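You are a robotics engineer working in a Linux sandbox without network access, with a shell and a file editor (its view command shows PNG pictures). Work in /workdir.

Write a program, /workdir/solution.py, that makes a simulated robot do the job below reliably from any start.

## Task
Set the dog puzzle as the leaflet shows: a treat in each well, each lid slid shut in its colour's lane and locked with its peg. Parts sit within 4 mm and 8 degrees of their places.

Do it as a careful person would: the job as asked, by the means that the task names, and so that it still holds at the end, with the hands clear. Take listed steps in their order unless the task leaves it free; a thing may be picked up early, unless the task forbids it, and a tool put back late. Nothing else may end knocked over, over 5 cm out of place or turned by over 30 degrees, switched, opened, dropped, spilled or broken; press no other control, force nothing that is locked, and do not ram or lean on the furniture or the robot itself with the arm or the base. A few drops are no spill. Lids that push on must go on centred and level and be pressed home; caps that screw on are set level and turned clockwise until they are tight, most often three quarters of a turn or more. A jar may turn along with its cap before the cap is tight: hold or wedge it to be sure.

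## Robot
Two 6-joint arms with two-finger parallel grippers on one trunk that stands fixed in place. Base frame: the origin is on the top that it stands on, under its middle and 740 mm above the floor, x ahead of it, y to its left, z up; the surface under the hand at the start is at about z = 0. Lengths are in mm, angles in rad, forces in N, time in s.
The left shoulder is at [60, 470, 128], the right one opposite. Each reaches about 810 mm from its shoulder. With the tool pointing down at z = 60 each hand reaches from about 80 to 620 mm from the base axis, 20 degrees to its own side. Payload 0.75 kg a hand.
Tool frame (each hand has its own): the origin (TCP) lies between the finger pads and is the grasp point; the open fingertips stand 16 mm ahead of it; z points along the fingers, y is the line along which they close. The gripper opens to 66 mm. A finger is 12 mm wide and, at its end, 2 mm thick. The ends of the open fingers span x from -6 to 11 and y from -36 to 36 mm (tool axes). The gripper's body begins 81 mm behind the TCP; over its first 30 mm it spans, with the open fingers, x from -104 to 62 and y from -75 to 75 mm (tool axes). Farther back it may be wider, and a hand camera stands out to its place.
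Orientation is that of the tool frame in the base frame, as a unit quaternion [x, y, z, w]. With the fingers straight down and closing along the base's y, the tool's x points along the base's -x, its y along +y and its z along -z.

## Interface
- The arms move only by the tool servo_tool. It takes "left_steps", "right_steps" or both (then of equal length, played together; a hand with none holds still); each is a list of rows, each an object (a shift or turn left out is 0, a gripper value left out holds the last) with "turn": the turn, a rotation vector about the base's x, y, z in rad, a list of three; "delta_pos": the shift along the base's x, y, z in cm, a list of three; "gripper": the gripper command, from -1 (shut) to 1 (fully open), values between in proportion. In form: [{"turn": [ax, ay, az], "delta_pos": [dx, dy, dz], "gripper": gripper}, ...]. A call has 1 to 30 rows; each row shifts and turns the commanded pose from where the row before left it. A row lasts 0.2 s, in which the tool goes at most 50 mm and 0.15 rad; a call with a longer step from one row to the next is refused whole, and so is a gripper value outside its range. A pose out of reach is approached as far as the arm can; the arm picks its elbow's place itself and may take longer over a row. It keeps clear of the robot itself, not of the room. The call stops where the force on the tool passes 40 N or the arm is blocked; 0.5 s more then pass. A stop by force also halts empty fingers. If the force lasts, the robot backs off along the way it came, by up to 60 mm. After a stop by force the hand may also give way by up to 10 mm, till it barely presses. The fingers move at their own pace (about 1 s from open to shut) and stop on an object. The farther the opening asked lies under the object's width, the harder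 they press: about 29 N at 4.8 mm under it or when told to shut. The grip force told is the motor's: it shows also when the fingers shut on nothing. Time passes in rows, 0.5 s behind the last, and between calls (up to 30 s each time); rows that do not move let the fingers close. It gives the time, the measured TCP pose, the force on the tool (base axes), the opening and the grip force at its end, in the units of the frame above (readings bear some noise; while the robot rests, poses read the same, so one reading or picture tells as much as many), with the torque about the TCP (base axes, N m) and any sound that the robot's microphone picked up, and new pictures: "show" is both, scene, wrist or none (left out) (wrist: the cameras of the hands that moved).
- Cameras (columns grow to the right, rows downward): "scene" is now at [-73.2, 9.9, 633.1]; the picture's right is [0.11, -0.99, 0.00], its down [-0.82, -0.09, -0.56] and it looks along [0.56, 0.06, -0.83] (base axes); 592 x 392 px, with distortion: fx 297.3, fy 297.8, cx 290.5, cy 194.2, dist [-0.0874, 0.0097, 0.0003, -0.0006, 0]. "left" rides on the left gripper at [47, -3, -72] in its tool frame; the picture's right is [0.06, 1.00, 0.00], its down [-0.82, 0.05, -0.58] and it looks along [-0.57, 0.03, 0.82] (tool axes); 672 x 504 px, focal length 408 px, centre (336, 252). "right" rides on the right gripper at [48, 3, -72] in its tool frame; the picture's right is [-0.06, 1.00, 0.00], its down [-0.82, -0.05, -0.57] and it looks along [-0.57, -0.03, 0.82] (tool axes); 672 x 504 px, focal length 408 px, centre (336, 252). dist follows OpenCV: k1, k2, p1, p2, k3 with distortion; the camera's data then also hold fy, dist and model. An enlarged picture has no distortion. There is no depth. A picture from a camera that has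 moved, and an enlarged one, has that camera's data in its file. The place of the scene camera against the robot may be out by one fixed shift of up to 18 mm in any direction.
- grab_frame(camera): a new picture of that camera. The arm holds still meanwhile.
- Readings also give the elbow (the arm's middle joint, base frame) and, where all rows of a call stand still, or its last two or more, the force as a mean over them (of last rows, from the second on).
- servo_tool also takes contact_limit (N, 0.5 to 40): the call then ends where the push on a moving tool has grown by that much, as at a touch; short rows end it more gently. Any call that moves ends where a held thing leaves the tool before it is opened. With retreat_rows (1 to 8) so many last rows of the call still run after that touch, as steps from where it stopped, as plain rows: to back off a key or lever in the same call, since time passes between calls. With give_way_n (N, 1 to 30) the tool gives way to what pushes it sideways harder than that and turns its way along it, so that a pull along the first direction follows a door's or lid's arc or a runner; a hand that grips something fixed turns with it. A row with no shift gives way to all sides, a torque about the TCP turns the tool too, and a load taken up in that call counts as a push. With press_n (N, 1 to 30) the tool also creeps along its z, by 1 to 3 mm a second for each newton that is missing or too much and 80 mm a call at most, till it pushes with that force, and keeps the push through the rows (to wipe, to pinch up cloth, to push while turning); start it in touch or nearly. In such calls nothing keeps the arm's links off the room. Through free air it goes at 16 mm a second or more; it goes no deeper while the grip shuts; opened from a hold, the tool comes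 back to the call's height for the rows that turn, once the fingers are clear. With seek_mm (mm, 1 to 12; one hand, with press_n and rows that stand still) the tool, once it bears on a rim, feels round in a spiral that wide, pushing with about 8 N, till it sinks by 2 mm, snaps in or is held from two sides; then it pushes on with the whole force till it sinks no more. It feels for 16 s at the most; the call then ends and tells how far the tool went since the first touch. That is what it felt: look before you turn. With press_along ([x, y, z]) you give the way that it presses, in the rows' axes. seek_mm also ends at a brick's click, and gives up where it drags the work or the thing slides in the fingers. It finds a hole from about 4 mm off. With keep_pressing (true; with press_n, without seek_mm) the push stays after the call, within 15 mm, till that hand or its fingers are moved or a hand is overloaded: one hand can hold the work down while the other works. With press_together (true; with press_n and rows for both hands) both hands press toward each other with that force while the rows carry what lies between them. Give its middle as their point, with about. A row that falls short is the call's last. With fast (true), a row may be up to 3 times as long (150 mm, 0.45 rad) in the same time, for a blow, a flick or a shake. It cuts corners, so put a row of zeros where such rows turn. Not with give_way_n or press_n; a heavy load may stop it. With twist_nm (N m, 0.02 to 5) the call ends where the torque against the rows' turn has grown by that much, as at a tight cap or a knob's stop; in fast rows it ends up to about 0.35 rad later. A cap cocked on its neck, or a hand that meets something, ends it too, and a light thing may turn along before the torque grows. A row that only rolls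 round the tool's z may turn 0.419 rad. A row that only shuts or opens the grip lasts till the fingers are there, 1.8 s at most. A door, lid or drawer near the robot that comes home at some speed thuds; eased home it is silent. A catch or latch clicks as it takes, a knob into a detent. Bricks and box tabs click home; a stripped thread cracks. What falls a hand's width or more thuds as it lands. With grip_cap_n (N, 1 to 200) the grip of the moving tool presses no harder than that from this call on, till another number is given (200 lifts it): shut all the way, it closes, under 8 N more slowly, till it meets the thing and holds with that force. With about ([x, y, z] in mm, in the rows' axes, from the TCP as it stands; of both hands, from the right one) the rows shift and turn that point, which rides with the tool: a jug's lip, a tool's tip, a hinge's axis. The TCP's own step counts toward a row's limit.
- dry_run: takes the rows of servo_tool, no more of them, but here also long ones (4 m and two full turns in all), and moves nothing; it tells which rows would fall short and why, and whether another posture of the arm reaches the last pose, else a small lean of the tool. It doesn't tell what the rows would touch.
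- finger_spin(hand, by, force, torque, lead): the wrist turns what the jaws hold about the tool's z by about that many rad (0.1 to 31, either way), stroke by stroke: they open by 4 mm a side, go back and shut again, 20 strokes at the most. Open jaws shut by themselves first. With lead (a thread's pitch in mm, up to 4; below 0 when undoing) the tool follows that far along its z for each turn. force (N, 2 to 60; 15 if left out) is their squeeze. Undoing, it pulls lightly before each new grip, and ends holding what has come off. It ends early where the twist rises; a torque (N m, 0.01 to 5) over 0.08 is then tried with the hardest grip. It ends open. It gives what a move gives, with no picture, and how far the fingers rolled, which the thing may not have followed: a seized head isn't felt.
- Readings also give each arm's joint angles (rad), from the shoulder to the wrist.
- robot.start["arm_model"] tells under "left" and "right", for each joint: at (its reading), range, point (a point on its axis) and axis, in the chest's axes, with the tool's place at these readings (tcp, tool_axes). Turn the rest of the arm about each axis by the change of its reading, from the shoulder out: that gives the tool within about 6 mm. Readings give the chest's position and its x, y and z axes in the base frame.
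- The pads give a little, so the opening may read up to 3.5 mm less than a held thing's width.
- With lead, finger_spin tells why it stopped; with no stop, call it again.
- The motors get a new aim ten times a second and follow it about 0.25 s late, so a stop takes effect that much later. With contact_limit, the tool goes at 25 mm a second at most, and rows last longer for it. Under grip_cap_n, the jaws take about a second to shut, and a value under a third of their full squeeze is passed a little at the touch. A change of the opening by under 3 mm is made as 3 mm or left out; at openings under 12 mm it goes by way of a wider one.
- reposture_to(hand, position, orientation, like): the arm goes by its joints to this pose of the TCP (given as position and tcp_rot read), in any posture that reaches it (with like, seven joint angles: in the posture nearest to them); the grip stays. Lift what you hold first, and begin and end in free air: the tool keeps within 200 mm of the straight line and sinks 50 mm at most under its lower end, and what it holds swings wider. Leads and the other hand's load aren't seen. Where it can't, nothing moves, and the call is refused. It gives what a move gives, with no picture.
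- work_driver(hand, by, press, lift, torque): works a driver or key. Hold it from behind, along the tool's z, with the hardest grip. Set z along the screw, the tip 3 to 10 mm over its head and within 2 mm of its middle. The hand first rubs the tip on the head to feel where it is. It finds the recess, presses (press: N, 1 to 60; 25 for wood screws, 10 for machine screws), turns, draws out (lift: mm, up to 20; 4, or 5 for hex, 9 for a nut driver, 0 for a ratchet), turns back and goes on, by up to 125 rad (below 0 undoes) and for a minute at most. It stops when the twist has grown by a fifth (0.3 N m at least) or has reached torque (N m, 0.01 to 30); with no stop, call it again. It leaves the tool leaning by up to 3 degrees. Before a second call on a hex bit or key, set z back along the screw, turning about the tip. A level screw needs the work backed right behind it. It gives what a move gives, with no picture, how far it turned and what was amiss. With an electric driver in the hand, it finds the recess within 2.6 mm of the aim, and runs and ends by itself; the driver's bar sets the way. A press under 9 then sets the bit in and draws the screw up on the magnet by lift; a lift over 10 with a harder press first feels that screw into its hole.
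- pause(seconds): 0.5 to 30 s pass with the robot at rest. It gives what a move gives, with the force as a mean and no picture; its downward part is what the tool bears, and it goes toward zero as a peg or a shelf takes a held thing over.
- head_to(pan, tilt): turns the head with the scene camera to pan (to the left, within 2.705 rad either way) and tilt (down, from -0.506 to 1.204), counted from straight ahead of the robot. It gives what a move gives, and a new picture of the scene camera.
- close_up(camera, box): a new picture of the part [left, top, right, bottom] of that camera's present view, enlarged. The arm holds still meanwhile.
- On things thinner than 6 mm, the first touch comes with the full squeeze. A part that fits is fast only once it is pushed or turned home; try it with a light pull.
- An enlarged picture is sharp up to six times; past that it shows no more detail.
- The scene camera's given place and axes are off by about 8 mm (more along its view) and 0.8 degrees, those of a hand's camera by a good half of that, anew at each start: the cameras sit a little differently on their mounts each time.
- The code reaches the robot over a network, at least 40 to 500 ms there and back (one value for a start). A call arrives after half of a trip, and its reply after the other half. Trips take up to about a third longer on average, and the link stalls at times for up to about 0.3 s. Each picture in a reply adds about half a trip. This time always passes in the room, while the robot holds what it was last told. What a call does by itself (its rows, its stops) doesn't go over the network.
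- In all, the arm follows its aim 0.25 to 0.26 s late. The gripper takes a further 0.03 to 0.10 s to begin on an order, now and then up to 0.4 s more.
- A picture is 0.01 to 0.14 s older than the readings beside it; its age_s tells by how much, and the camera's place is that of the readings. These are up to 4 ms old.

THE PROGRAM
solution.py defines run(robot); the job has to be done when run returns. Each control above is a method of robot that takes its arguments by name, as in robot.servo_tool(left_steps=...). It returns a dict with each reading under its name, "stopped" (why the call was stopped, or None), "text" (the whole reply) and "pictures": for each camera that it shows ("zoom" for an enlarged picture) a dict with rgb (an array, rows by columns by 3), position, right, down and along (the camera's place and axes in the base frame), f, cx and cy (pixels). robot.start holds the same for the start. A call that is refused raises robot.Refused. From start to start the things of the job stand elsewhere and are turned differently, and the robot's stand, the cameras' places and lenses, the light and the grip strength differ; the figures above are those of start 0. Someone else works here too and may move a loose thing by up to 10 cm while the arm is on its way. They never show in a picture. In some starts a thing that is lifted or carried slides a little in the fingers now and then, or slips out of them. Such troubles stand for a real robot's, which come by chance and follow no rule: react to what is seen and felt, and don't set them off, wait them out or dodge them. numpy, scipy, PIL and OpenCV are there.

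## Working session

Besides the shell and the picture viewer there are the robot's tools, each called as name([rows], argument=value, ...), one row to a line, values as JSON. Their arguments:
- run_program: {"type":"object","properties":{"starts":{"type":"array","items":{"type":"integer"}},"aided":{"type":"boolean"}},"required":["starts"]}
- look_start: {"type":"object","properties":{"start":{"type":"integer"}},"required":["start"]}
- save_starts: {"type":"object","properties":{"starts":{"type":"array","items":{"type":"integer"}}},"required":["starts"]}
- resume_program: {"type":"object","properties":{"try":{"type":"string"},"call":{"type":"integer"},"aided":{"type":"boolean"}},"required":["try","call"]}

Start 0 reads:
t: 0.0
left_position: [325.9, 137.4, 246.7]
left_tcp_rot: [0.002, 1.0, 0.009, -0.007]
left_contact_force: [-0.5, 1.3, -0.4]
left_moment: [0.0, -0.04, 0.0]
left_gripper_width: 66.0
left_gripper_force: 0.1
left_joint angles: [0.897, 0.257, 0.0, 1.169, 0.0, 1.738, 0.892]
left_elbow: [142.8, 366.0, 403.1]
right_position: [331.0, -121.4, 220.9]
right_tcp_rot: [-0.004, 1.0, -0.009, -0.004]
right_contact_force: [-0.5, -0.1, 0.0]
right_moment: [0.04, 0.01, -0.02]
right_gripper_width: 66.0
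right_gripper_force: 0.1
right_joint angles: [0.911, 0.304, 0.0, 1.185, -0.003, 1.672, 0.904]
right_elbow: [150.1, -353.9, 395.9]
chest position: [0.2, -0.1, 128.0]
chest axes: [[1.0, -0.0002, 0.0], [0.0002, 1.0, 0.0], [0.0, 0.0, 1.0]]
head pan, tilt: [0.113, 0.974]
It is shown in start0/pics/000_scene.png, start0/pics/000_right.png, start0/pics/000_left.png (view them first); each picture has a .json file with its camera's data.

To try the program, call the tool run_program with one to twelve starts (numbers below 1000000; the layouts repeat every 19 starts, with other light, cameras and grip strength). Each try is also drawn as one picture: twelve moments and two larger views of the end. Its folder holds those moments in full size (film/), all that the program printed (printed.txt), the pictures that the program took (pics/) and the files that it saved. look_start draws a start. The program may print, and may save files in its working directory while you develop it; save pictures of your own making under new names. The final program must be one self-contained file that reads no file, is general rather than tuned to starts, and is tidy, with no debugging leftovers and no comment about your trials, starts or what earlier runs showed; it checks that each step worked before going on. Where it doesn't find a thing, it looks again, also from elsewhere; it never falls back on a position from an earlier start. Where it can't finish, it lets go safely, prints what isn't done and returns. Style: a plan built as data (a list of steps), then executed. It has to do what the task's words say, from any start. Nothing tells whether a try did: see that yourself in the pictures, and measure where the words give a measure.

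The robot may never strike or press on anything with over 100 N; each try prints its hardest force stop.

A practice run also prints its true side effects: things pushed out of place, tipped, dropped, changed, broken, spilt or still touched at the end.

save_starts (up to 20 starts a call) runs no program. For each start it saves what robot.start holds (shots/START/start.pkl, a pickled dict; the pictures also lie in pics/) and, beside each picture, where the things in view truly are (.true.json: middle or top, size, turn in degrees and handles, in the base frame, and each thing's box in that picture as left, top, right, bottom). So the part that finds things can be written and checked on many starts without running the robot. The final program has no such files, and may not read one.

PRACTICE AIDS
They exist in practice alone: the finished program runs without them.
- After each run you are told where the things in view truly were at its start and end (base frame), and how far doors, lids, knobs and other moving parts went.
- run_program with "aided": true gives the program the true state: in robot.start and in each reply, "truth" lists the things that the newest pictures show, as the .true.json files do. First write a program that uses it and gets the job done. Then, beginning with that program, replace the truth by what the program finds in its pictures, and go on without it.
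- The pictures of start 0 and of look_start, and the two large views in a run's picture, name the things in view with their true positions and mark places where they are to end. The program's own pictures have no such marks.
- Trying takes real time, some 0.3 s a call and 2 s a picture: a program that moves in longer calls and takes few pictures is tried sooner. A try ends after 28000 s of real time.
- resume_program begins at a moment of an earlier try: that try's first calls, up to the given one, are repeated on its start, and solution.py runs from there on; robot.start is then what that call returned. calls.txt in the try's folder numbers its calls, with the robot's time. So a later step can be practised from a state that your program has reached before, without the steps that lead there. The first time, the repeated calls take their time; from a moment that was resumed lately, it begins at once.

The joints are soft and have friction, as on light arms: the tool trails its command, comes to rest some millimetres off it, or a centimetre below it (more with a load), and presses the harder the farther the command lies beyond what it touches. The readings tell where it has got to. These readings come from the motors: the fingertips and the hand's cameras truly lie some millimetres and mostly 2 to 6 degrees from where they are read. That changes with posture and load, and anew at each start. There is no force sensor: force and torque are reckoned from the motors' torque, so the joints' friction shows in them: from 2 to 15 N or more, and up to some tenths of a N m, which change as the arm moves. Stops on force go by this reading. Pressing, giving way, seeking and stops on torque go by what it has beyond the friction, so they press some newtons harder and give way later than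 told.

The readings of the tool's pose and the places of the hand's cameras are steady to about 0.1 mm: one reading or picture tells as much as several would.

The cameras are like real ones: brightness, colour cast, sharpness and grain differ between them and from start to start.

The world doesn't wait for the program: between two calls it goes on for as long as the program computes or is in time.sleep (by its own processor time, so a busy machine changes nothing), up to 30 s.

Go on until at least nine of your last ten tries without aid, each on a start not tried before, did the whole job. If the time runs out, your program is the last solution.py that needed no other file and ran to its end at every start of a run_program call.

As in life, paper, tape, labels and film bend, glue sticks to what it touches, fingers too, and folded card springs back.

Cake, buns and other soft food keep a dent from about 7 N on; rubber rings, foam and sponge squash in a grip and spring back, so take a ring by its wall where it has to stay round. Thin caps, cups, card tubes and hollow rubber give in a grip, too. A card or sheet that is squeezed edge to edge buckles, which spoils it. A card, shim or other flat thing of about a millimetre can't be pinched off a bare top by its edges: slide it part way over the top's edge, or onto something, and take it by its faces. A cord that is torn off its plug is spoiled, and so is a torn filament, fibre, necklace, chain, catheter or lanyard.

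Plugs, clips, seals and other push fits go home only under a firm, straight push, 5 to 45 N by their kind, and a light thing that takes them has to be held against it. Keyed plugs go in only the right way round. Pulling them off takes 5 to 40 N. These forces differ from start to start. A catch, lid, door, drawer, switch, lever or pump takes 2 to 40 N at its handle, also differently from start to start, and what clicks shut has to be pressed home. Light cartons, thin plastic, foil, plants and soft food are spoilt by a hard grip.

```bash
cd /workdir && ls -laR . | head -50 && cat start0/pics/*.json; nproc; free -g; python3 -V; pip list 2>/dev/null
```

```text
.:
total 16
drwxr-xr-x  4 agent agent 4096 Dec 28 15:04 .
drwxr-xr-x 22 root  root  4096 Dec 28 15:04 ..
drwxr-xr-x  2 agent agent 4096 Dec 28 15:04 pics
drwxr-xr-x  3 agent agent 4096 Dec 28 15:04 start0

./pics:
total 8
drwxr-xr-x 2 agent agent 4096 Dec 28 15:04 .
drwxr-xr-x 4 agent agent 4096 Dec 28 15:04 ..

./start0:
total 12
drwxr-xr-x 3 agent agent 4096 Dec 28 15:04 .
drwxr-xr-x 4 agent agent 4096 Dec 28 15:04 ..
drwxr-xr-x 2 agent agent 4096 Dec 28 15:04 pics

./start0/pics:
total 1240
drwxr-xr-x 2 agent agent   4096 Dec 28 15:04 .
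drwxr-xr-x 3 agent agent   4096 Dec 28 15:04 ..
-rw-r--r-- 1 agent agent    193 Jan  1  1970 000_left.json
-rw-r--r-- 1 agent agent 418469 Jan  1  1970 000_left.png
-rw-r--r-- 1 agent agent    197 Jan  1  1970 000_right.json
-rw-r--r-- 1 agent agent 472556 Jan  1  1970 000_right.png
-rw-r--r-- 1 agent agent    271 Jan  1  1970 000_scene.json
-rw-r--r-- 1 agent agent 351685 Jan  1  1970 000_scene.png
{"position": [279.1, 133.1, 319.2], "right": [-0.0566, 0.9983, 0.0156], "down": [0.8243, 0.038, 0.5649], "along": [0.5633, 0.0448, -0.825], "f": 407.5, "cx": 336.0, "cy": 252.0, "age_s": 0.054}{"position": [284.0, -116.8, 293.1], "right": [0.0515, 0.9984, -0.0209], "down": [0.822, -0.0305, 0.5688], "along": [0.5673, -0.0464, -0.8222], "f": 407.5, "cx": 336.0, "cy": 252.0, "age_s": 0.042}{"position": [-73.2, 9.9, 633.1], "right": [0.1135, -0.9935, 0.0], "down": [-0.8216, -0.0939, -0.5624], "along": [0.5587, 0.0638, -0.8269], "f": 297.3, "cx": 290.5, "cy": 194.2, "fy": 297.8, "dist": [-0.0874, 0.0097, 0.0003, -0.0006, 0], "model": "radial", "age_s": 0.05}2
               total        used        free      shared  buff/cache   available
Mem:               3           0           3           0           0           3
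Swap:              0           0           0
Python 3.13.15
```

View /workdir/start0/pics/000_scene.png

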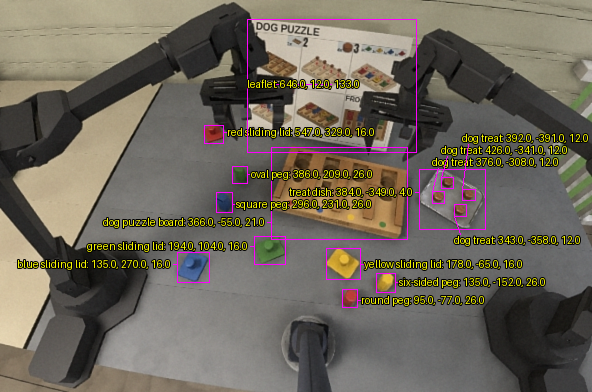

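View /workdir/start0/pics/000_right.png

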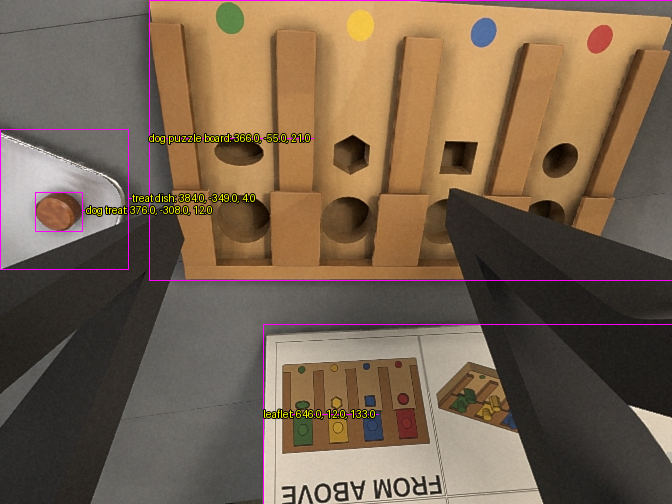

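View /workdir/start0/pics/000_left.png

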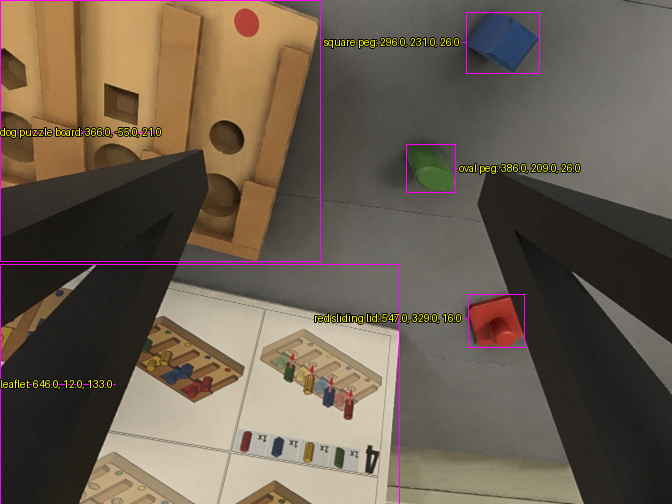

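save_starts(starts=[0,1,2,3,4,5,6,7,8,9,10,11,12,13,14,15,16,17,18])

```text
shots/0: start.pkl, pics/000_scene.true.json, pics/000_right.true.json, pics/000_left.true.json
shots/1: start.pkl, pics/000_scene.true.json, pics/000_right.true.json, pics/000_left.true.json
shots/2: start.pkl, pics/000_scene.true.json, pics/000_right.true.json, pics/000_left.true.json
shots/3: start.pkl, pics/000_scene.true.json, pics/000_right.true.json, pics/000_left.true.json
shots/4: start.pkl, pics/000_scene.true.json, pics/000_right.true.json, pics/000_left.true.json
shots/5: start.pkl, pics/000_scene.true.json, pics/000_right.true.json, pics/000_left.true.json
shots/6: start.pkl, pics/000_scene.true.json, pics/000_right.true.json, pics/000_left.true.json
shots/7: start.pkl, pics/000_scene.true.json, pics/000_right.true.json, pics/000_left.true.json
shots/8: start.pkl, pics/000_scene.true.json, pics/000_right.true.json, pics/000_left.true.json
shots/9: start.pkl, pics/000_scene.true.json, pics/000_right.true.json, pics/000_left.true.json
shots/10: start.pkl, pics/000_scene.true.json, pics/000_right.true.json, pics/000_left.true.json
shots/11: start.pkl, pics/000_scene.true.json, pics/000_right.true.json, pics/000_left.true.json
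shots/12: start.pkl, pics/000_scene.true.json, pics/000_right.true.json, pics/000_left.true.json
shots/13: start.pkl, pics/000_scene.true.json, pics/000_right.true.json, pics/000_left.true.json
shots/14: start.pkl, pics/000_scene.true.json, pics/000_right.true.json, pics/000_left.true.json
shots/15: start.pkl, pics/000_scene.true.json, pics/000_right.true.json, pics/000_left.true.json
shots/16: start.pkl, pics/000_scene.true.json, pics/000_right.true.json, pics/000_left.true.json
shots/17: start.pkl, pics/000_scene.true.json, pics/000_right.true.json, pics/000_left.true.json
shots/18: start.pkl, pics/000_scene.true.json, pics/000_right.true.json, pics/000_left.true.json
```

```bash
cd /workdir && ls shots/0 shots/0/pics && cat shots/0/pics/000_scene.true.json; echo; cat shots/0/pics/000_right.true.json; python3 -c "
import pickle,numpy as np
d=pickle.load(open('shots/0/start.pkl','rb'))
for k,v in d.items():
    if k=='pictures':
        for c,p in v.items(): print(c,{a:(b.shape if a=='rgb' else b) for a,b in p.items()})
    else: print(k,repr(v))
"; python3 -c "
import cv2,scipy,numpy,PIL;print(cv2.__version__,scipy.__version__,numpy.__version__,PIL.__version__)
import matplotlib"
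```

```text
shots/0:
pics
start.pkl

shots/0/pics:
000_left.json
000_left.png
000_left.true.json
000_right.json
000_right.png
000_right.true.json
000_scene.json
000_scene.png
000_scene.true.json
{"time_s": 0.0, "things": [{"name": "dog puzzle board", "centre": [366.0, -55.0, 21.0], "size": [312.0, 184.0, 42.0], "yaw": -100.0, "tilt": 0, "foot_top_z": [0.0, 42.0], "box": [271, 147, 407, 239]}, {"name": "dog treat", "centre": [376.0, -308.0, 12.0], "size": [26.0, 26.0, 16.0], "yaw": -124.0, "tilt": 0, "foot_top_z": [4.0, 20.0], "box": [432, 191, 444, 203]}, {"name": "red sliding lid", "centre": [547.0, 329.0, 16.0], "size": [50.0, 60.0, 31.0], "yaw": 119.0, "tilt": 0, "foot_top_z": [0.0, 31.0], "box": [204, 125, 223, 143]}, {"name": "round peg", "centre": [95.0, -77.0, 26.0], "size": [24.0, 24.0, 52.0], "yaw": -64.0, "tilt": 0, "foot_top_z": [0.0, 52.0], "box": [342, 289, 357, 307]}, {"name": "dog treat", "centre": [343.0, -358.0, 12.0], "size": [26.0, 26.0, 16.0], "yaw": -124.0, "tilt": 0, "foot_top_z": [4.0, 20.0], "box": [454, 204, 466, 216]}, {"name": "blue sliding lid", "centre": [135.0, 270.0, 16.0], "size": [50.0, 60.0, 31.0], "yaw": -102.0, "tilt": 0, "foot_top_z": [0.0, 31.0], "box": [177, 252, 209, 282]}, {"name": "square peg", "centre": [296.0, 231.0, 26.0], "size": [22.0, 22.0, 52.0], "yaw": -22.0, "tilt": 0, "foot_top_z": [0.0, 52.0], "box": [216, 192, 232, 212]}, {"name": "dog treat", "centre": [426.0, -341.0, 12.0], "size": [26.0, 26.0, 16.0], "yaw": -124.0, "tilt": 0, "foot_top_z": [4.0, 20.0], "box": [441, 177, 453, 188]}, {"name": "yellow sliding lid", "centre": [178.0, -65.0, 16.0], "size": [50.0, 60.0, 31.0], "yaw": -33.0, "tilt": 0, "foot_top_z": [0.0, 31.0], "box": [326, 248, 360, 279]}, {"name": "six-sided peg", "centre": [135.0, -152.0, 26.0], "size":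 [23.0, 27.0, 52.0], "yaw": 75.0, "tilt": 0, "foot_top_z": [0.0, 52.0], "box": [376, 273, 395, 292]}, {"name": "dog treat", "centre": [392.0, -391.0, 12.0], "size": [26.0, 26.0, 16.0], "yaw": -124.0, "tilt": 0, "foot_top_z": [4.0, 20.0], "box": [462, 189, 475, 200]}, {"name": "green sliding lid", "centre": [194.0, 104.0, 16.0], "size": [50.0, 60.0, 31.0], "yaw": 29.0, "tilt": 0, "foot_top_z": [0.0, 31.0], "box": [254, 236, 285, 264]}, {"name": "oval peg", "centre": [386.0, 209.0, 26.0], "size": [31.0, 17.0, 52.0], "yaw": -101.0, "tilt": 0, "foot_top_z": [0.0, 52.0], "box": [232, 166, 247, 183]}, {"name": "treat dish", "centre": [384.0, -349.0, 4.0], "size": [140.0, 140.0, 8.0], "yaw": -124.0, "tilt": 0, "foot_top_z": [0.0, 8.0], "box": [419, 169, 485, 229]}, {"name": "leaflet", "centre": [646.0, 12.0, 133.0], "size": [420.0, 193.0, 265.0], "yaw": -97.0, "tilt": 0, "foot_top_z": [0.0, 265.0], "box": [247, 19, 416, 152]}]}
{"time_s": 0.0, "things": [{"name": "dog puzzle board", "centre": [366.0, -55.0, 21.0], "size": [312.0, 184.0, 42.0], "yaw": -100.0, "tilt": 0, "foot_top_z": [0.0, 42.0], "box": [149, 0, 672, 280]}, {"name": "dog treat", "centre": [376.0, -308.0, 12.0], "size": [26.0, 26.0, 16.0], "yaw": -124.0, "tilt": 0, "foot_top_z": [4.0, 20.0], "box": [35, 192, 82, 231]}, {"name": "red sliding lid", "centre": [547.0, 329.0, 16.0], "size": [50.0, 60.0, 31.0], "yaw": 119.0, "tilt": 0, "foot_top_z": [0.0, 31.0]}, {"name": "round peg", "centre": [95.0, -77.0, 26.0], "size": [24.0, 24.0, 52.0], "yaw": -64.0, "tilt": 0, "foot_top_z": [0.0, 52.0]}, {"name": "dog treat", "centre": [343.0, -358.0, 12.0], "size": [26.0, 26.0, 16.0], "yaw": -124.0, "tilt": 0, "foot_top_z": [4.0, 20.0]}, {"name": "blue sliding lid", "centre": [135.0, 270.0, 16.0], "size": [50.0, 60.0, 31.0], "yaw":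 -102.0, "tilt": 0, "foot_top_z": [0.0, 31.0]}, {"name": "square peg", "centre": [296.0, 231.0, 26.0], "size": [22.0, 22.0, 52.0], "yaw": -22.0, "tilt": 0, "foot_top_z": [0.0, 52.0]}, {"name": "dog treat", "centre": [426.0, -341.0, 12.0], "size": [26.0, 26.0, 16.0], "yaw": -124.0, "tilt": 0, "foot_top_z": [4.0, 20.0]}, {"name": "yellow sliding lid", "centre": [178.0, -65.0, 16.0], "size": [50.0, 60.0, 31.0], "yaw": -33.0, "tilt": 0, "foot_top_z": [0.0, 31.0]}, {"name": "six-sided peg", "centre": [135.0, -152.0, 26.0], "size": [23.0, 27.0, 52.0], "yaw": 75.0, "tilt": 0, "foot_top_z": [0.0, 52.0]}, {"name": "dog treat", "centre": [392.0, -391.0, 12.0], "size": [26.0, 26.0, 16.0], "yaw": -124.0, "tilt": 0, "foot_top_z": [4.0, 20.0]}, {"name": "green sliding lid", "centre": [194.0, 104.0, 16.0], "size": [50.0, 60.0, 31.0], "yaw": 29.0, "tilt": 0, "foot_top_z": [0.0, 31.0]}, {"name": "oval peg", "centre": [386.0, 209.0, 26.0], "size": [31.0, 17.0, 52.0], "yaw": -101.0, "tilt": 0, "foot_top_z": [0.0, 52.0]}, {"name": "treat dish", "centre": [384.0, -349.0, 4.0], "size": [140.0, 140.0, 8.0], "yaw": -124.0, "tilt": 0, "foot_top_z": [0.0, 8.0], "box": [0, 129, 128, 269]}, {"name": "leaflet", "centre": [646.0, 12.0, 133.0], "size": [420.0, 193.0, 265.0], "yaw": -97.0, "tilt": 0, "foot_top_z": [0.0, 265.0], "box": [263, 324, 672, 504]}]}stopped None
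text 't: 0.0\nleft_position: [325.9, 137.4, 246.7]\nleft_tcp_rot: [0.002, 1.0, 0.009, -0.007]\nleft_contact_force: [-0.5, 1.3, -0.4]\nleft_moment: [0.0, -0.04, 0.0]\nleft_gripper_width: 66.0\nleft_gripper_force: 0.1\nleft_joint angles: [0.897, 0.257, 0.0, 1.169, 0.0, 1.738, 0.892]\nleft_elbow: [142.8, 366.0, 403.1]\nright_position: [331.0, -121.4, 220.9]\nright_tcp_rot: [-0.004, 1.0, -0.009, -0.004]\nright_contact_force: [-0.5, -0.1, 0.0]\nright_moment: [0.04, 0.01, -0.02]\nright_gripper_width: 66.0\nright_gripper_force: 0.1\nright_joint angles: [0.911, 0.304, 0.0, 1.185, -0.003, 1.672, 0.904]\nright_elbow: [150.1, -353.9, 395.9]\nchest position: [0.2, -0.1, 128.0]\nchest axes: [[1.0, -0.0002, 0.0], [0.0002, 1.0, 0.0], [0.0, 0.0, 1.0]]\nhead pan, tilt: [0.113, 0.974]'
t 0.0
left_position [325.9, 137.4, 246.7]
left_tcp_rot [0.002, 1.0, 0.009, -0.007]
left_contact_force [-0.5, 1.3, -0.4]
left_moment [0.0, -0.04, 0.0]
left_gripper_width 66.0
left_gripper_force 0.1
left_joint angles [0.897, 0.257, 0.0, 1.169, 0.0, 1.738, 0.892]
left_elbow [142.8, 366.0, 403.1]
right_position [331.0, -121.4, 220.9]
right_tcp_rot [-0.004, 1.0, -0.009, -0.004]
right_contact_force [-0.5, -0.1, 0.0]
right_moment [0.04, 0.01, -0.02]
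right_gripper_width 66.0
right_gripper_force 0.1
right_joint angles [0.911, 0.304, 0.0, 1.185, -0.003, 1.672, 0.904]
right_elbow [150.1, -353.9, 395.9]
chest position [0.2, -0.1, 128.0]
chest axes [[1.0, -0.0002, 0.0], [0.0002, 1.0, 0.0], [0.0, 0.0, 1.0]]
head pan, tilt [0.113, 0.974]
scene {'position': array([-73.2,   9.9, 633.1]), 'right': array([ 0.1135, -0.9935,  0.    ]), 'down': array([-0.8216, -0.0939, -0.5624]), 'along': array([ 0.5587,  0.0638, -0.8269]), 'f': 297.3, 'cx': 290.5, 'cy': 194.2, 'fy': 297.8, 'dist': array([-0.0874,  0.0097,  0.0003, -0.0006,  0.    ]), 'model': 'radial', 'age_s': 0.05, 'rgb': (392, 592, 3)}
right {'position': array([ 284. , -116.8,  293.1]), 'right': array([ 0.0515,  0.9984, -0.0209]), 'down': array([ 0.822 , -0.0305,  0.5688]), 'along': array([ 0.5673, -0.0464, -0.8222]), 'f': 407.5, 'cx': 336.0, 'cy': 252.0, 'age_s': 0.042, 'rgb': (504, 672, 3)}
left {'position': array([279.1, 133.1, 319.2]), 'right': array([-0.0566,  0.9983,  0.0156]), 'down': array([0.8243, 0.038 , 0.5649]), 'along': array([ 0.5633,  0.0448, -0.825 ]), 'f': 407.5, 'cx': 336.0, 'cy': 252.0, 'age_s': 0.054, 'rgb': (504, 672, 3)}
arm_model {'left': {'at': [0.8964, 0.25587, 0.0, 1.16989, 0.00017, 1.73852, 0.89204], 'range': [[-3.05433, 3.05433], [-1.81514, 1.22173], [0.0, 0.0], [0.03491, 3.10669], [-3.05433, 3.05433], [-1.8326, 2.19911], [-3.05433, 3.05433]], 'point': [[60.0, 470.0, -48.0], [60.0, 470.0, 0.0], [60.0, 470.0, 0.0], [143.4, 365.7, 275.2], [267.0, 211.1, 304.1], [328.7, 133.8, 318.5], [327.3, 135.7, 213.8]], 'axis': [[0.0, 0.0, -1.0], [0.7811, 0.6244, 0.0], [0.0, 0.0, 0.0], [0.7811, 0.6244, 0.0], [-0.6178, 0.7729, -0.1445], [0.7811, 0.6244, -0.0001], [0.0143, -0.0177, 0.9997]], 'slides': [False, False, False, False, False, False, False], 'tcp': [326.0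, 137.3, 118.8], 'tool_axes': [[-0.9999, 0.0035, 0.0135], [0.0038, 0.9998, 0.0177], [-0.0135, 0.0177, -0.9998]]}, 'right': {'at': [0.91159, 0.30386, 0.0, 1.18578, -0.00332, 1.67168, 0.90321], 'range': [[-3.05433, 3.05433], [-1.81514, 1.22173], [0.0, 0.0], [0.03491, 3.10669], [-3.05433, 3.05433], [-1.8326, 2.19911], [-3.05433, 3.05433]], 'point': [[60.0, -470.0, -48.0], [60.0, -470.0, 0.0], [60.0, -470.0, 0.0], [149.8, -354.1, 268.5], [271.9, -196.6, 284.7], [332.9, -117.8, 292.8], [331.9, -119.6, 188.1]], 'axis': [[0.0, 0.0, 1.0], [-0.7905, 0.6125, 0.0], [0.0, 0.0, 0.0], [-0.7905, 0.6125, 0.0], [0.6105, 0.7879, 0.0811], [-0.7903, 0.6127, -0.0034], [-0.0095, -0.0177, -0.9998]], 'slides': [False, False, False, False, False, False, False], 'tcp': [331.1, -121.3, 93.1], 'tool_axes': [[-0.9999, -0.0072, 0.0088], [-0.0073, 0.9998, -0.0176], [-0.0087, -0.0177, -0.9998]]}}
4.12.0 1.16.1 2.3.5 12.3.0Traceback (most recent call last):
  File "<string>", line 3, in <module>
    import matplotlib
ModuleNotFoundError: No module named 'matplotlib'
```

```bash
cd /workdir && mkdir -p dev && cat > dev/ov.py <<'E'
import json,pickle,numpy as np,cv2
from PIL import Image
ims=[]
for s in range(19):
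    d=pickle.load(open(f'shots/{s}/start.pkl','rb'))
    ims.append(d['pictures']['scene']['rgb'])
    T=json.load(open(f'shots/{s}/pics/000_scene.true.json'))['things']
    p=d['pictures']['scene']
    print('==',s,d['chest position'],d['head pan, tilt'],p['position'],p['f'],p['rgb'].shape,d['pictures']['left']['f'],d['left_position'],d['right_position'])
    for t in sorted(T,key=lambda t:t['name']):
        print('   ',t['name'],t['centre'],t['size'],t['yaw'],t['tilt'],t['foot_top_z'])
ims.append(ims[0]*0)
ims=[cv2.resize(i,(592,392)) for i in ims]
for k in range(0,19,6):
    a=ims[k:k+6]
    while len(a)<6:a.append(ims[0]*0)
    Image.fromarray(np.vstack([np.hstack(a[:3]),np.hstack(a[3:])])).save(f'dev/ov{k//6}.png')
E
python3 dev/ov.py > dev/ov.txt; head -70 dev/ov.txt; grep == dev/ov.txt; grep board dev/ov.txt; grep -v == dev/ov.txt | cut -d'[' -f1,3 | cut -d']' -f1 | sort | uniq -c
```

```text
== 0 [0.2, -0.1, 128.0] [0.113, 0.974] [-73.2   9.9 633.1] 297.3 (392, 592, 3) 407.5 [325.9, 137.4, 246.7] [331.0, -121.4, 220.9]
    blue sliding lid [135.0, 270.0, 16.0] [50.0, 60.0, 31.0] -102.0 0 [0.0, 31.0]
    dog puzzle board [366.0, -55.0, 21.0] [312.0, 184.0, 42.0] -100.0 0 [0.0, 42.0]
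    dog treat [376.0, -308.0, 12.0] [26.0, 26.0, 16.0] -124.0 0 [4.0, 20.0]
    dog treat [343.0, -358.0, 12.0] [26.0, 26.0, 16.0] -124.0 0 [4.0, 20.0]
    dog treat [426.0, -341.0, 12.0] [26.0, 26.0, 16.0] -124.0 0 [4.0, 20.0]
    dog treat [392.0, -391.0, 12.0] [26.0, 26.0, 16.0] -124.0 0 [4.0, 20.0]
    green sliding lid [194.0, 104.0, 16.0] [50.0, 60.0, 31.0] 29.0 0 [0.0, 31.0]
    leaflet [646.0, 12.0, 133.0] [420.0, 193.0, 265.0] -97.0 0 [0.0, 265.0]
    oval peg [386.0, 209.0, 26.0] [31.0, 17.0, 52.0] -101.0 0 [0.0, 52.0]
    red sliding lid [547.0, 329.0, 16.0] [50.0, 60.0, 31.0] 119.0 0 [0.0, 31.0]
    round peg [95.0, -77.0, 26.0] [24.0, 24.0, 52.0] -64.0 0 [0.0, 52.0]
    six-sided peg [135.0, -152.0, 26.0] [23.0, 27.0, 52.0] 75.0 0 [0.0, 52.0]
    square peg [296.0, 231.0, 26.0] [22.0, 22.0, 52.0] -22.0 0 [0.0, 52.0]
    treat dish [384.0, -349.0, 4.0] [140.0, 140.0, 8.0] -124.0 0 [0.0, 8.0]
    yellow sliding lid [178.0, -65.0, 16.0] [50.0, 60.0, 31.0] -33.0 0 [0.0, 31.0]
== 1 [0.1, 0.0, 128.0] [0.246, 1.143] [-90.4  17.4 619.5] 272.4 (392, 592, 3) 407.5 [298.8, 293.8, 310.2] [394.8, -469.8, 202.3]
    blue sliding lid [384.0, 376.0, 16.0] [50.0, 60.0, 31.0] -124.0 0 [0.0, 31.0]
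    dog puzzle board [325.0, 127.0, 21.0] [312.0, 184.0, 42.0] -89.0 0 [0.0, 42.0]
    dog treat [333.0, -144.0, 12.0] [26.0, 26.0, 16.0] -59.0 0 [4.0, 20.0]
    dog treat [364.0, -196.0, 12.0] [26.0, 26.0, 16.0] -59.0 0 [4.0, 20.0]
    dog treat [385.0, -113.0, 12.0] [26.0, 26.0, 16.0] -59.0 0 [4.0, 20.0]
    dog treat [415.0, -165.0, 12.0] [26.0, 26.0, 16.0] -59.0 0 [4.0, 20.0]
    green sliding lid [439.0, 488.0, 16.0] [50.0, 60.0, 31.0] -81.0 0 [0.0, 31.0]
    leaflet [569.0, 204.0, 133.0] [420.0, 193.0, 265.0] -96.0 0 [0.0, 265.0]
    oval peg [217.0, 528.0, 26.0] [31.0, 17.0, 52.0] 107.0 0 [0.0, 52.0]
    red sliding lid [207.0, 349.0, 16.0] [50.0, 60.0, 31.0] 61.0 0 [0.0, 31.0]
    round peg [148.0, -213.0, 26.0] [24.0, 24.0, 52.0] 40.0 0 [0.0, 52.0]
    six-sided peg [436.0, -288.0, 26.0] [23.0, 27.0, 52.0] 102.0 0 [0.0, 52.0]
    square peg [311.0, 399.0, 26.0] [22.0, 22.0, 52.0] 78.0 0 [0.0, 52.0]
    treat dish [374.0, -155.0, 4.0] [140.0, 140.0, 8.0] -59.0 0 [0.0, 8.0]
    yellow sliding lid [133.0, 172.0, 16.0] [50.0, 60.0, 31.0] 20.0 0 [0.0, 31.0]
== 2 [0.1, -0.0, 128.0] [0.113, 0.967] [-72.7   9.9 633.7] 284.8 (392, 592, 3) 407.5 [413.3, 295.7, 222.6] [274.7, -85.8, 277.3]
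    blue sliding lid [568.0, 229.0, 16.0] [50.0, 60.0, 31.0] -64.0 0 [0.0, 31.0]
    dog puzzle board [251.0, -2.0, 21.0] [312.0, 184.0, 42.0] -15.0 0 [0.0, 42.0]
    dog treat [377.0, -257.0, 12.0] [26.0, 26.0, 16.0] -97.0 0 [4.0, 20.0]
    dog treat [370.0, -317.0, 12.0] [26.0, 26.0, 16.0] -97.0 0 [4.0, 20.0]
    dog treat [437.0, -264.0, 12.0] [26.0, 26.0, 16.0] -97.0 0 [4.0, 20.0]
    dog treat [430.0, -324.0, 12.0] [26.0, 26.0, 16.0] -97.0 0 [4.0, 20.0]
    green sliding lid [375.0, 186.0, 16.0] [50.0, 60.0, 31.0] 24.0 0 [0.0, 31.0]
    leaflet [637.0, -56.0, 133.0] [420.0, 193.0, 265.0] -100.0 0 [0.0, 265.0]
    oval peg [444.0, 243.0, 26.0] [31.0, 17.0, 52.0] -144.0 0 [0.0, 52.0]
    red sliding lid [303.0, 280.0, 16.0] [50.0, 60.0, 31.0] -100.0 0 [0.0, 31.0]
    round peg [160.0, -174.0, 26.0] [24.0, 24.0, 52.0] 167.0 0 [0.0, 52.0]
    six-sided peg [298.0, -176.0, 26.0] [23.0, 27.0, 52.0] -93.0 0 [0.0, 52.0]
    square peg [334.0, 350.0, 26.0] [22.0, 22.0, 52.0] -115.0 0 [0.0, 52.0]
    treat dish [403.0, -291.0, 4.0] [140.0, 140.0, 8.0] -97.0 0 [0.0, 8.0]
    yellow sliding lid [137.0, 274.0, 16.0] [50.0, 60.0, 31.0] -4.0 0 [0.0, 31.0]
== 3 [0.1, 0.2, 128.1] [0.175, 1.134] [-88.4  12.6 620.2] 297.8 (392, 592, 3) 407.5 [320.4, 147.4, 220.9] [326.4, -132.0, 220.7]
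    blue sliding lid [291.0, 490.0, 16.0] [50.0, 60.0, 31.0] 17.0 0 [0.0, 31.0]
    dog puzzle board [348.0, 52.0, 21.0] [312.0, 184.0, 42.0] -87.0 0 [0.0, 42.0]
    dog treat [326.0, -209.0, 12.0] [26.0, 26.0, 16.0] -74.0 0 [4.0, 20.0]
    dog treat [342.0, -266.0, 12.0] [26.0, 26.0, 16.0] -74.0 0 [4.0, 20.0]
    dog treat [383.0, -192.0, 12.0] [26.0, 26.0, 16.0] -74.0 0 [4.0, 20.0]
    dog treat [400.0, -250.0, 12.0] [26.0, 26.0, 16.0] -74.0 0 [4.0, 20.0]
    green sliding lid [173.0, 270.0, 16.0] [50.0, 60.0, 31.0] -108.0 0 [0.0, 31.0]
    leaflet [650.0, -13.0, 133.0] [420.0, 193.0, 265.0] -94.0 0 [0.0, 265.0]
    oval peg [177.0, -1.0, 26.0] [31.0, 17.0, 52.0] 75.0 0 [0.0, 52.0]
    red sliding lid [508.0, 308.0, 16.0] [50.0, 60.0, 31.0] 82.0 0 [0.0, 31.0]
    round peg [188.0, -115.0, 26.0] [24.0, 24.0, 52.0] 54.0 0 [0.0, 52.0]
    six-sided peg [484.0, -149.0, 26.0] [23.0, 27.0, 52.0] 50.0 0 [0.0, 52.0]
    square peg [192.0, 170.0, 26.0] [22.0, 22.0, 52.0] -125.0 0 [0.0, 52.0]
    treat dish [363.0, -229.0, 4.0] [140.0, 140.0, 8.0] -74.0 0 [0.0, 8.0]
    yellow sliding lid [171.0, 85.0, 16.0] [50.0, 60.0, 31.0] -154.0 0 [0.0, 31.0]
== 4 [0.1, -0.1, 128.0] [0.246, 1.03] [-80.   20.1 628.3] 328.4 (392, 592, 3) 407.5 [302.4, 184.8, 288.2] [342.6, -77.8, 220.7]
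    blue sliding lid [322.0, 263.0, 16.0] [50.0, 60.0, 31.0] -164.0 0 [0.0, 31.0]
    dog puzzle board [354.0, 22.0, 21.0] [312.0, 184.0, 42.0] -15.0 0 [0.0, 42.0]
    dog treat [285.0, -238.0, 12.0] [26.0, 26.0, 16.0] -86.0 0 [4.0, 20.0]
    dog treat [290.0, -298.0, 12.0] [26.0, 26.0, 16.0] -86.0 0 [4.0, 20.0]
    dog treat [345.0, -233.0, 12.0] [26.0, 26.0, 16.0] -86.0 0 [4.0, 20.0]
== 0 [0.2, -0.1, 128.0] [0.113, 0.974] [-73.2   9.9 633.1] 297.3 (392, 592, 3) 407.5 [325.9, 137.4, 246.7] [331.0, -121.4, 220.9]
== 1 [0.1, 0.0, 128.0] [0.246, 1.143] [-90.4  17.4 619.5] 272.4 (392, 592, 3) 407.5 [298.8, 293.8, 310.2] [394.8, -469.8, 202.3]
== 2 [0.1, -0.0, 128.0] [0.113, 0.967] [-72.7   9.9 633.7] 284.8 (392, 592, 3) 407.5 [413.3, 295.7, 222.6] [274.7, -85.8, 277.3]
== 3 [0.1, 0.2, 128.1] [0.175, 1.134] [-88.4  12.6 620.2] 297.8 (392, 592, 3) 407.5 [320.4, 147.4, 220.9] [326.4, -132.0, 220.7]
== 4 [0.1, -0.1, 128.0] [0.246, 1.03] [-80.   20.1 628.3] 328.4 (392, 592, 3) 407.5 [302.4, 184.8, 288.2] [342.6, -77.8, 220.7]
== 5 [0.0, 0.1, 128.0] [0.126, 1.162] [-90.6   8.8 618.2] 344.9 (392, 592, 3) 407.5 [293.5, 198.9, 287.8] [336.1, -101.6, 220.2]
== 6 [-0.0, -0.1, 128.0] [0.199, 1.114] [-86.8  14.8 621.7] 317.6 (392, 592, 3) 407.5 [333.6, 114.7, 220.4] [330.4, -122.1, 258.9]
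== 7 [-0.0, -0.1, 128.0] [0.253, 0.948] [-73.4  22.5 635.4] 305.2 (392, 592, 3) 407.5 [326.7, 135.3, 264.4] [322.7, -142.1, 261.2]
== 8 [-0.1, -0.2, 127.9] [0.051, 1.148] [-88.7   3.7 619.3] 317.2 (392, 592, 3) 407.5 [331.6, 122.3, 222.0] [367.8, -196.9, 222.6]
== 9 [0.1, -0.0, 128.1] [-0.136, 1.004] [-76.  -11.4 630.5] 314.6 (392, 592, 3) 407.5 [345.2, 69.7, 221.0] [332.5, -254.0, 279.1]
== 10 [0.1, -0.2, 128.0] [0.014, 1.124] [-86.4   1.1 620.9] 293.6 (392, 592, 3) 407.5 [347.9, 56.3, 219.2] [314.6, -160.1, 278.0]
== 11 [0.1, -0.1, 128.0] [0.049, 1.091] [-83.3   3.8 623.4] 324.4 (392, 592, 3) 407.5 [395.8, 469.8, 271.9] [363.6, -457.3, 279.2]
== 12 [-0.1, 0.0, 128.0] [0.103, 1.107] [-85.    7.7 622.3] 332.0 (392, 592, 3) 407.5 [297.9, 191.1, 262.1] [326.8, -129.9, 221.7]
== 13 [0.0, 0.0, 128.0] [-0.005, 1.15] [-8.89e+01 -4.00e-01  6.19e+02] 326.7 (392, 592, 3) 407.5 [395.4, 471.0, 257.7] [309.9, -281.4, 264.7]
== 14 [0.1, -0.1, 128.0] [0.166, 1.08] [-83.2  12.9 624.4] 323.6 (392, 592, 3) 407.5 [317.0, 155.5, 221.0] [328.7, -125.8, 221.0]
== 15 [-0.0, 0.0, 127.9] [-0.07, 1.026] [-77.5  -5.8 628.5] 300.5 (392, 592, 3) 407.5 [341.3, 89.4, 220.6] [298.3, -189.4, 262.4]
== 16 [0.1, 0.1, 128.2] [0.19, 0.941] [-71.7  17.1 635.9] 306.0 (392, 592, 3) 407.5 [321.4, 147.7, 264.5] [273.7, -87.2, 277.2]
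== 17 [0.1, 0.1, 128.0] [-0.082, 0.916] [-68.4  -7.6 638.2] 343.1 (392, 592, 3) 407.5 [331.6, 118.9, 221.3] [314.6, -160.3, 222.5]
== 18 [-0.1, -0.2, 128.1] [0.23, 0.948] [-72.8  20.4 635.4] 292.8 (392, 592, 3) 407.5 [326.0, 134.5, 221.6] [333.3, -112.4, 221.6]
    dog puzzle board [366.0, -55.0, 21.0] [312.0, 184.0, 42.0] -100.0 0 [0.0, 42.0]
    dog puzzle board [325.0, 127.0, 21.0] [312.0, 184.0, 42.0] -89.0 0 [0.0, 42.0]
    dog puzzle board [251.0, -2.0, 21.0] [312.0, 184.0, 42.0] -15.0 0 [0.0, 42.0]
    dog puzzle board [348.0, 52.0, 21.0] [312.0, 184.0, 42.0] -87.0 0 [0.0, 42.0]
    dog puzzle board [354.0, 22.0, 21.0] [312.0, 184.0, 42.0] -15.0 0 [0.0, 42.0]
    dog puzzle board [244.0, -10.0, 21.0] [312.0, 184.0, 42.0] -90.0 0 [0.0, 42.0]
    dog puzzle board [294.0, -10.0, 21.0] [312.0, 184.0, 42.0] -90.0 0 [0.0, 42.0]
    dog puzzle board [358.0, 104.0, 21.0] [312.0, 184.0, 42.0] 176.0 0 [0.0, 42.0]
    dog puzzle board [347.0, -80.0, 21.0] [312.0, 184.0, 42.0] 15.0 0 [0.0, 42.0]
    dog puzzle board [361.0, -124.0, 21.0] [312.0, 184.0, 42.0] -179.0 0 [0.0, 42.0]
    dog puzzle board [310.0, -34.0, 21.0] [312.0, 184.0, 42.0] -89.0 0 [0.0, 42.0]
    dog puzzle board [360.0, -49.0, 21.0] [312.0, 184.0, 42.0] -88.0 0 [0.0, 42.0]
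    dog puzzle board [172.0, 13.0, 21.0] [312.0, 184.0, 42.0] 91.0 0 [0.0, 42.0]
    dog puzzle board [320.0, -99.0, 21.0] [312.0, 184.0, 42.0] 8.0 0 [0.0, 42.0]
    dog puzzle board [323.0, -36.0, 21.0] [312.0, 184.0, 42.0] -94.0 0 [0.0, 42.0]
    dog puzzle board [409.0, 5.0, 21.0] [312.0, 184.0, 42.0] 84.0 0 [0.0, 42.0]
    dog puzzle board [359.0, 36.0, 21.0] [312.0, 184.0, 42.0] 73.0 0 [0.0, 42.0]
    dog puzzle board [341.0, -11.0, 21.0] [312.0, 184.0, 42.0] 4.0 0 [0.0, 42.0]
    dog puzzle board [268.0, 47.0, 21.0] [312.0, 184.0, 42.0] 22.0 0 [0.0, 42.0]
     19     blue sliding lid [50.0, 60.0, 31.0
     19     dog puzzle board [312.0, 184.0, 42.0
     76     dog treat [26.0, 26.0, 16.0
     19     green sliding lid [50.0, 60.0, 31.0
     18     leaflet [420.0, 193.0, 265.0
     19     oval peg [31.0, 17.0, 52.0
     19     red sliding lid [50.0, 60.0, 31.0
     19     round peg [24.0, 24.0, 52.0
     19     six-sided peg [23.0, 27.0, 52.0
     19     square peg [22.0, 22.0, 52.0
     19     treat dish [140.0, 140.0, 8.0
     19     yellow sliding lid [50.0, 60.0, 31.0
```

View /workdir/dev/ov0.png

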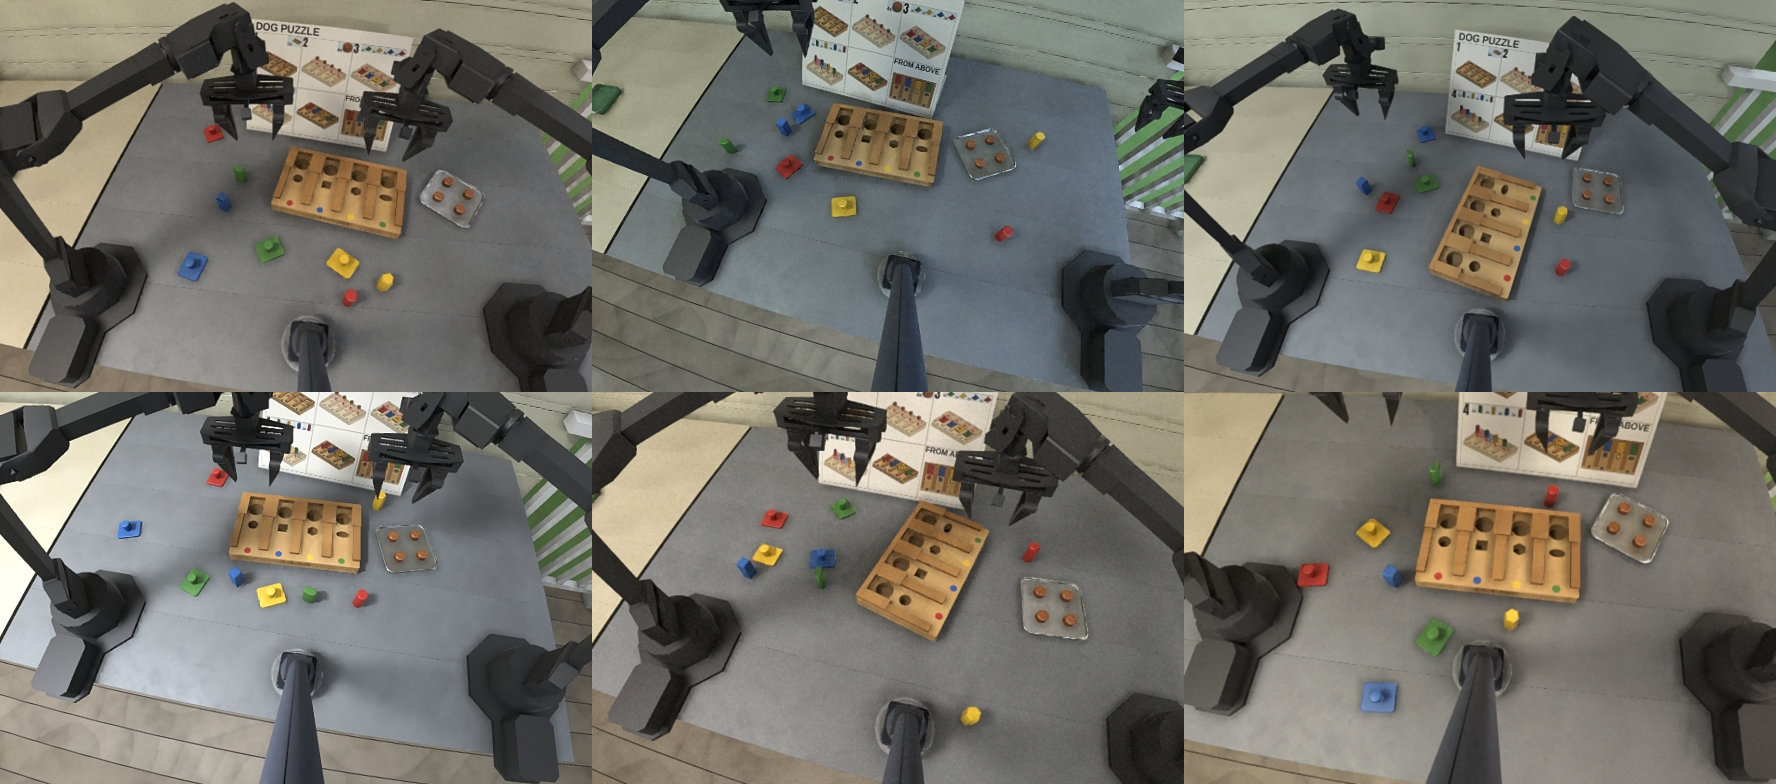

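View /workdir/dev/ov1.png

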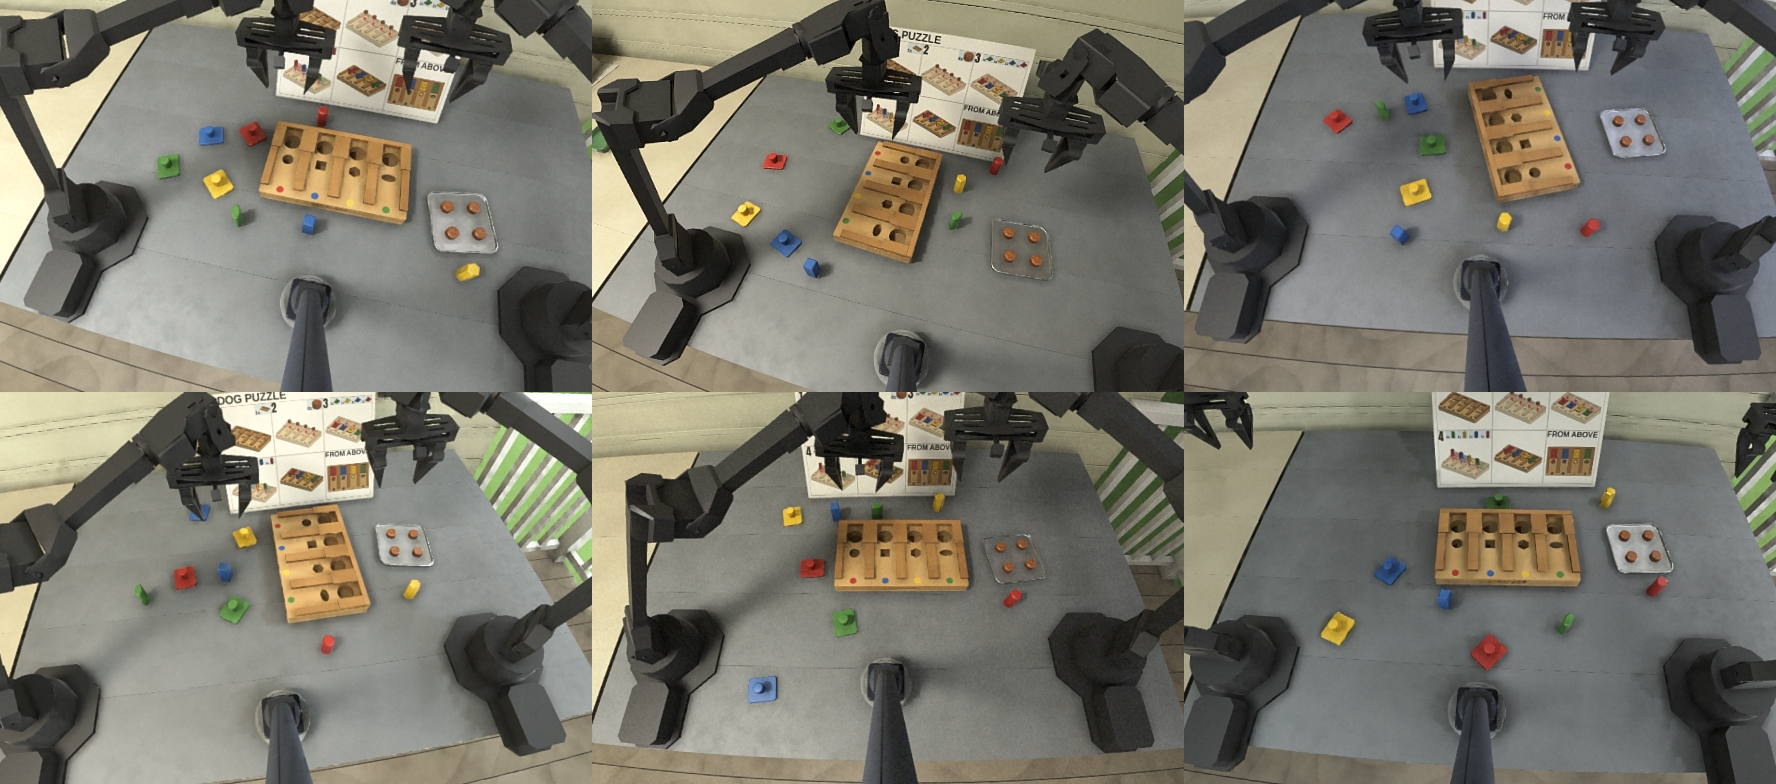

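View /workdir/dev/ov2.png

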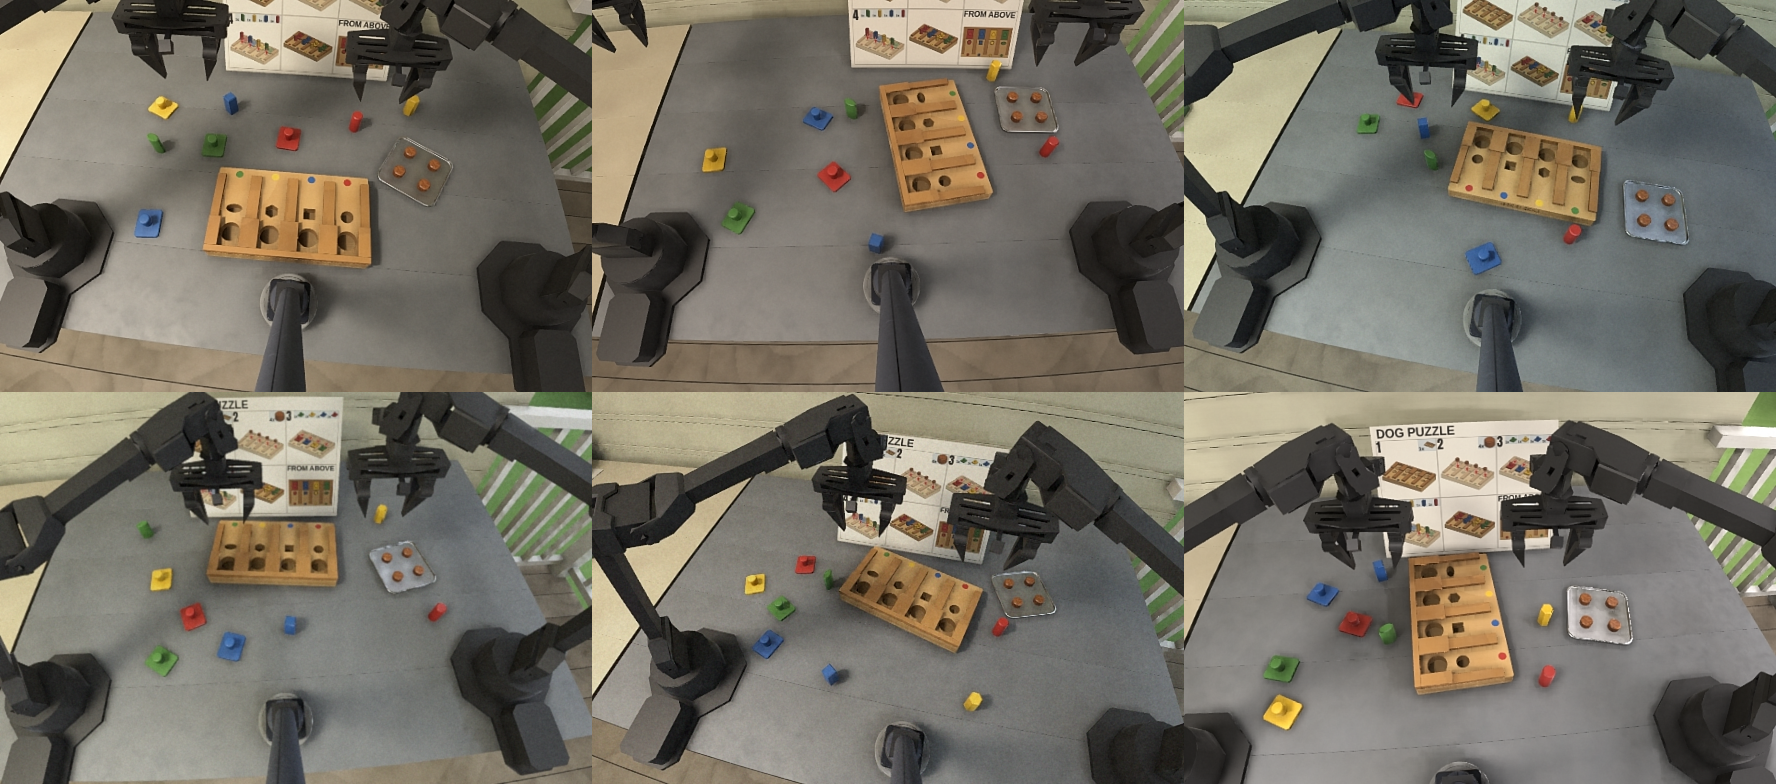

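```bash
cd /workdir && cat > solution.py <<'E'
import numpy as np, pickle
def run(robot):
    print(robot.start.keys())
    print([m for m in dir(robot) if not m.startswith('_')])
    print(robot.start.get('truth'))
    r=robot.servo_tool(left_steps=[{"delta_pos":[0,3.5,0.5]}]*9,right_steps=[{"delta_pos":[0,-3.5,0.5]}]*9,show="scene")
    print(r['text']); print({k:v for k,v in r.items() if k not in('pictures','text')})
    out=[r]
    for box in ([240,10,430,160],[240,10,340,90],[330,20,430,100],[240,70,340,150],[330,80,430,160],[260,135,420,245],[265,140,365,220],[320,150,420,240],[320,235,410,315],[170,230,290,290]):
        r=robot.close_up(camera="scene",box=box); out.append(r)
        print(r['text']); print({k:(v if k!='rgb' else v.shape) for k,v in r['pictures']['zoom'].items()})
    r=robot.dry_run(left_steps=[{"delta_pos":[0,-60,-15]},{"delta_pos":[0,-30,0]}])
    print(r)
    pickle.dump(out,open('out.pkl','wb'))
E
```

```text
(no output)
```

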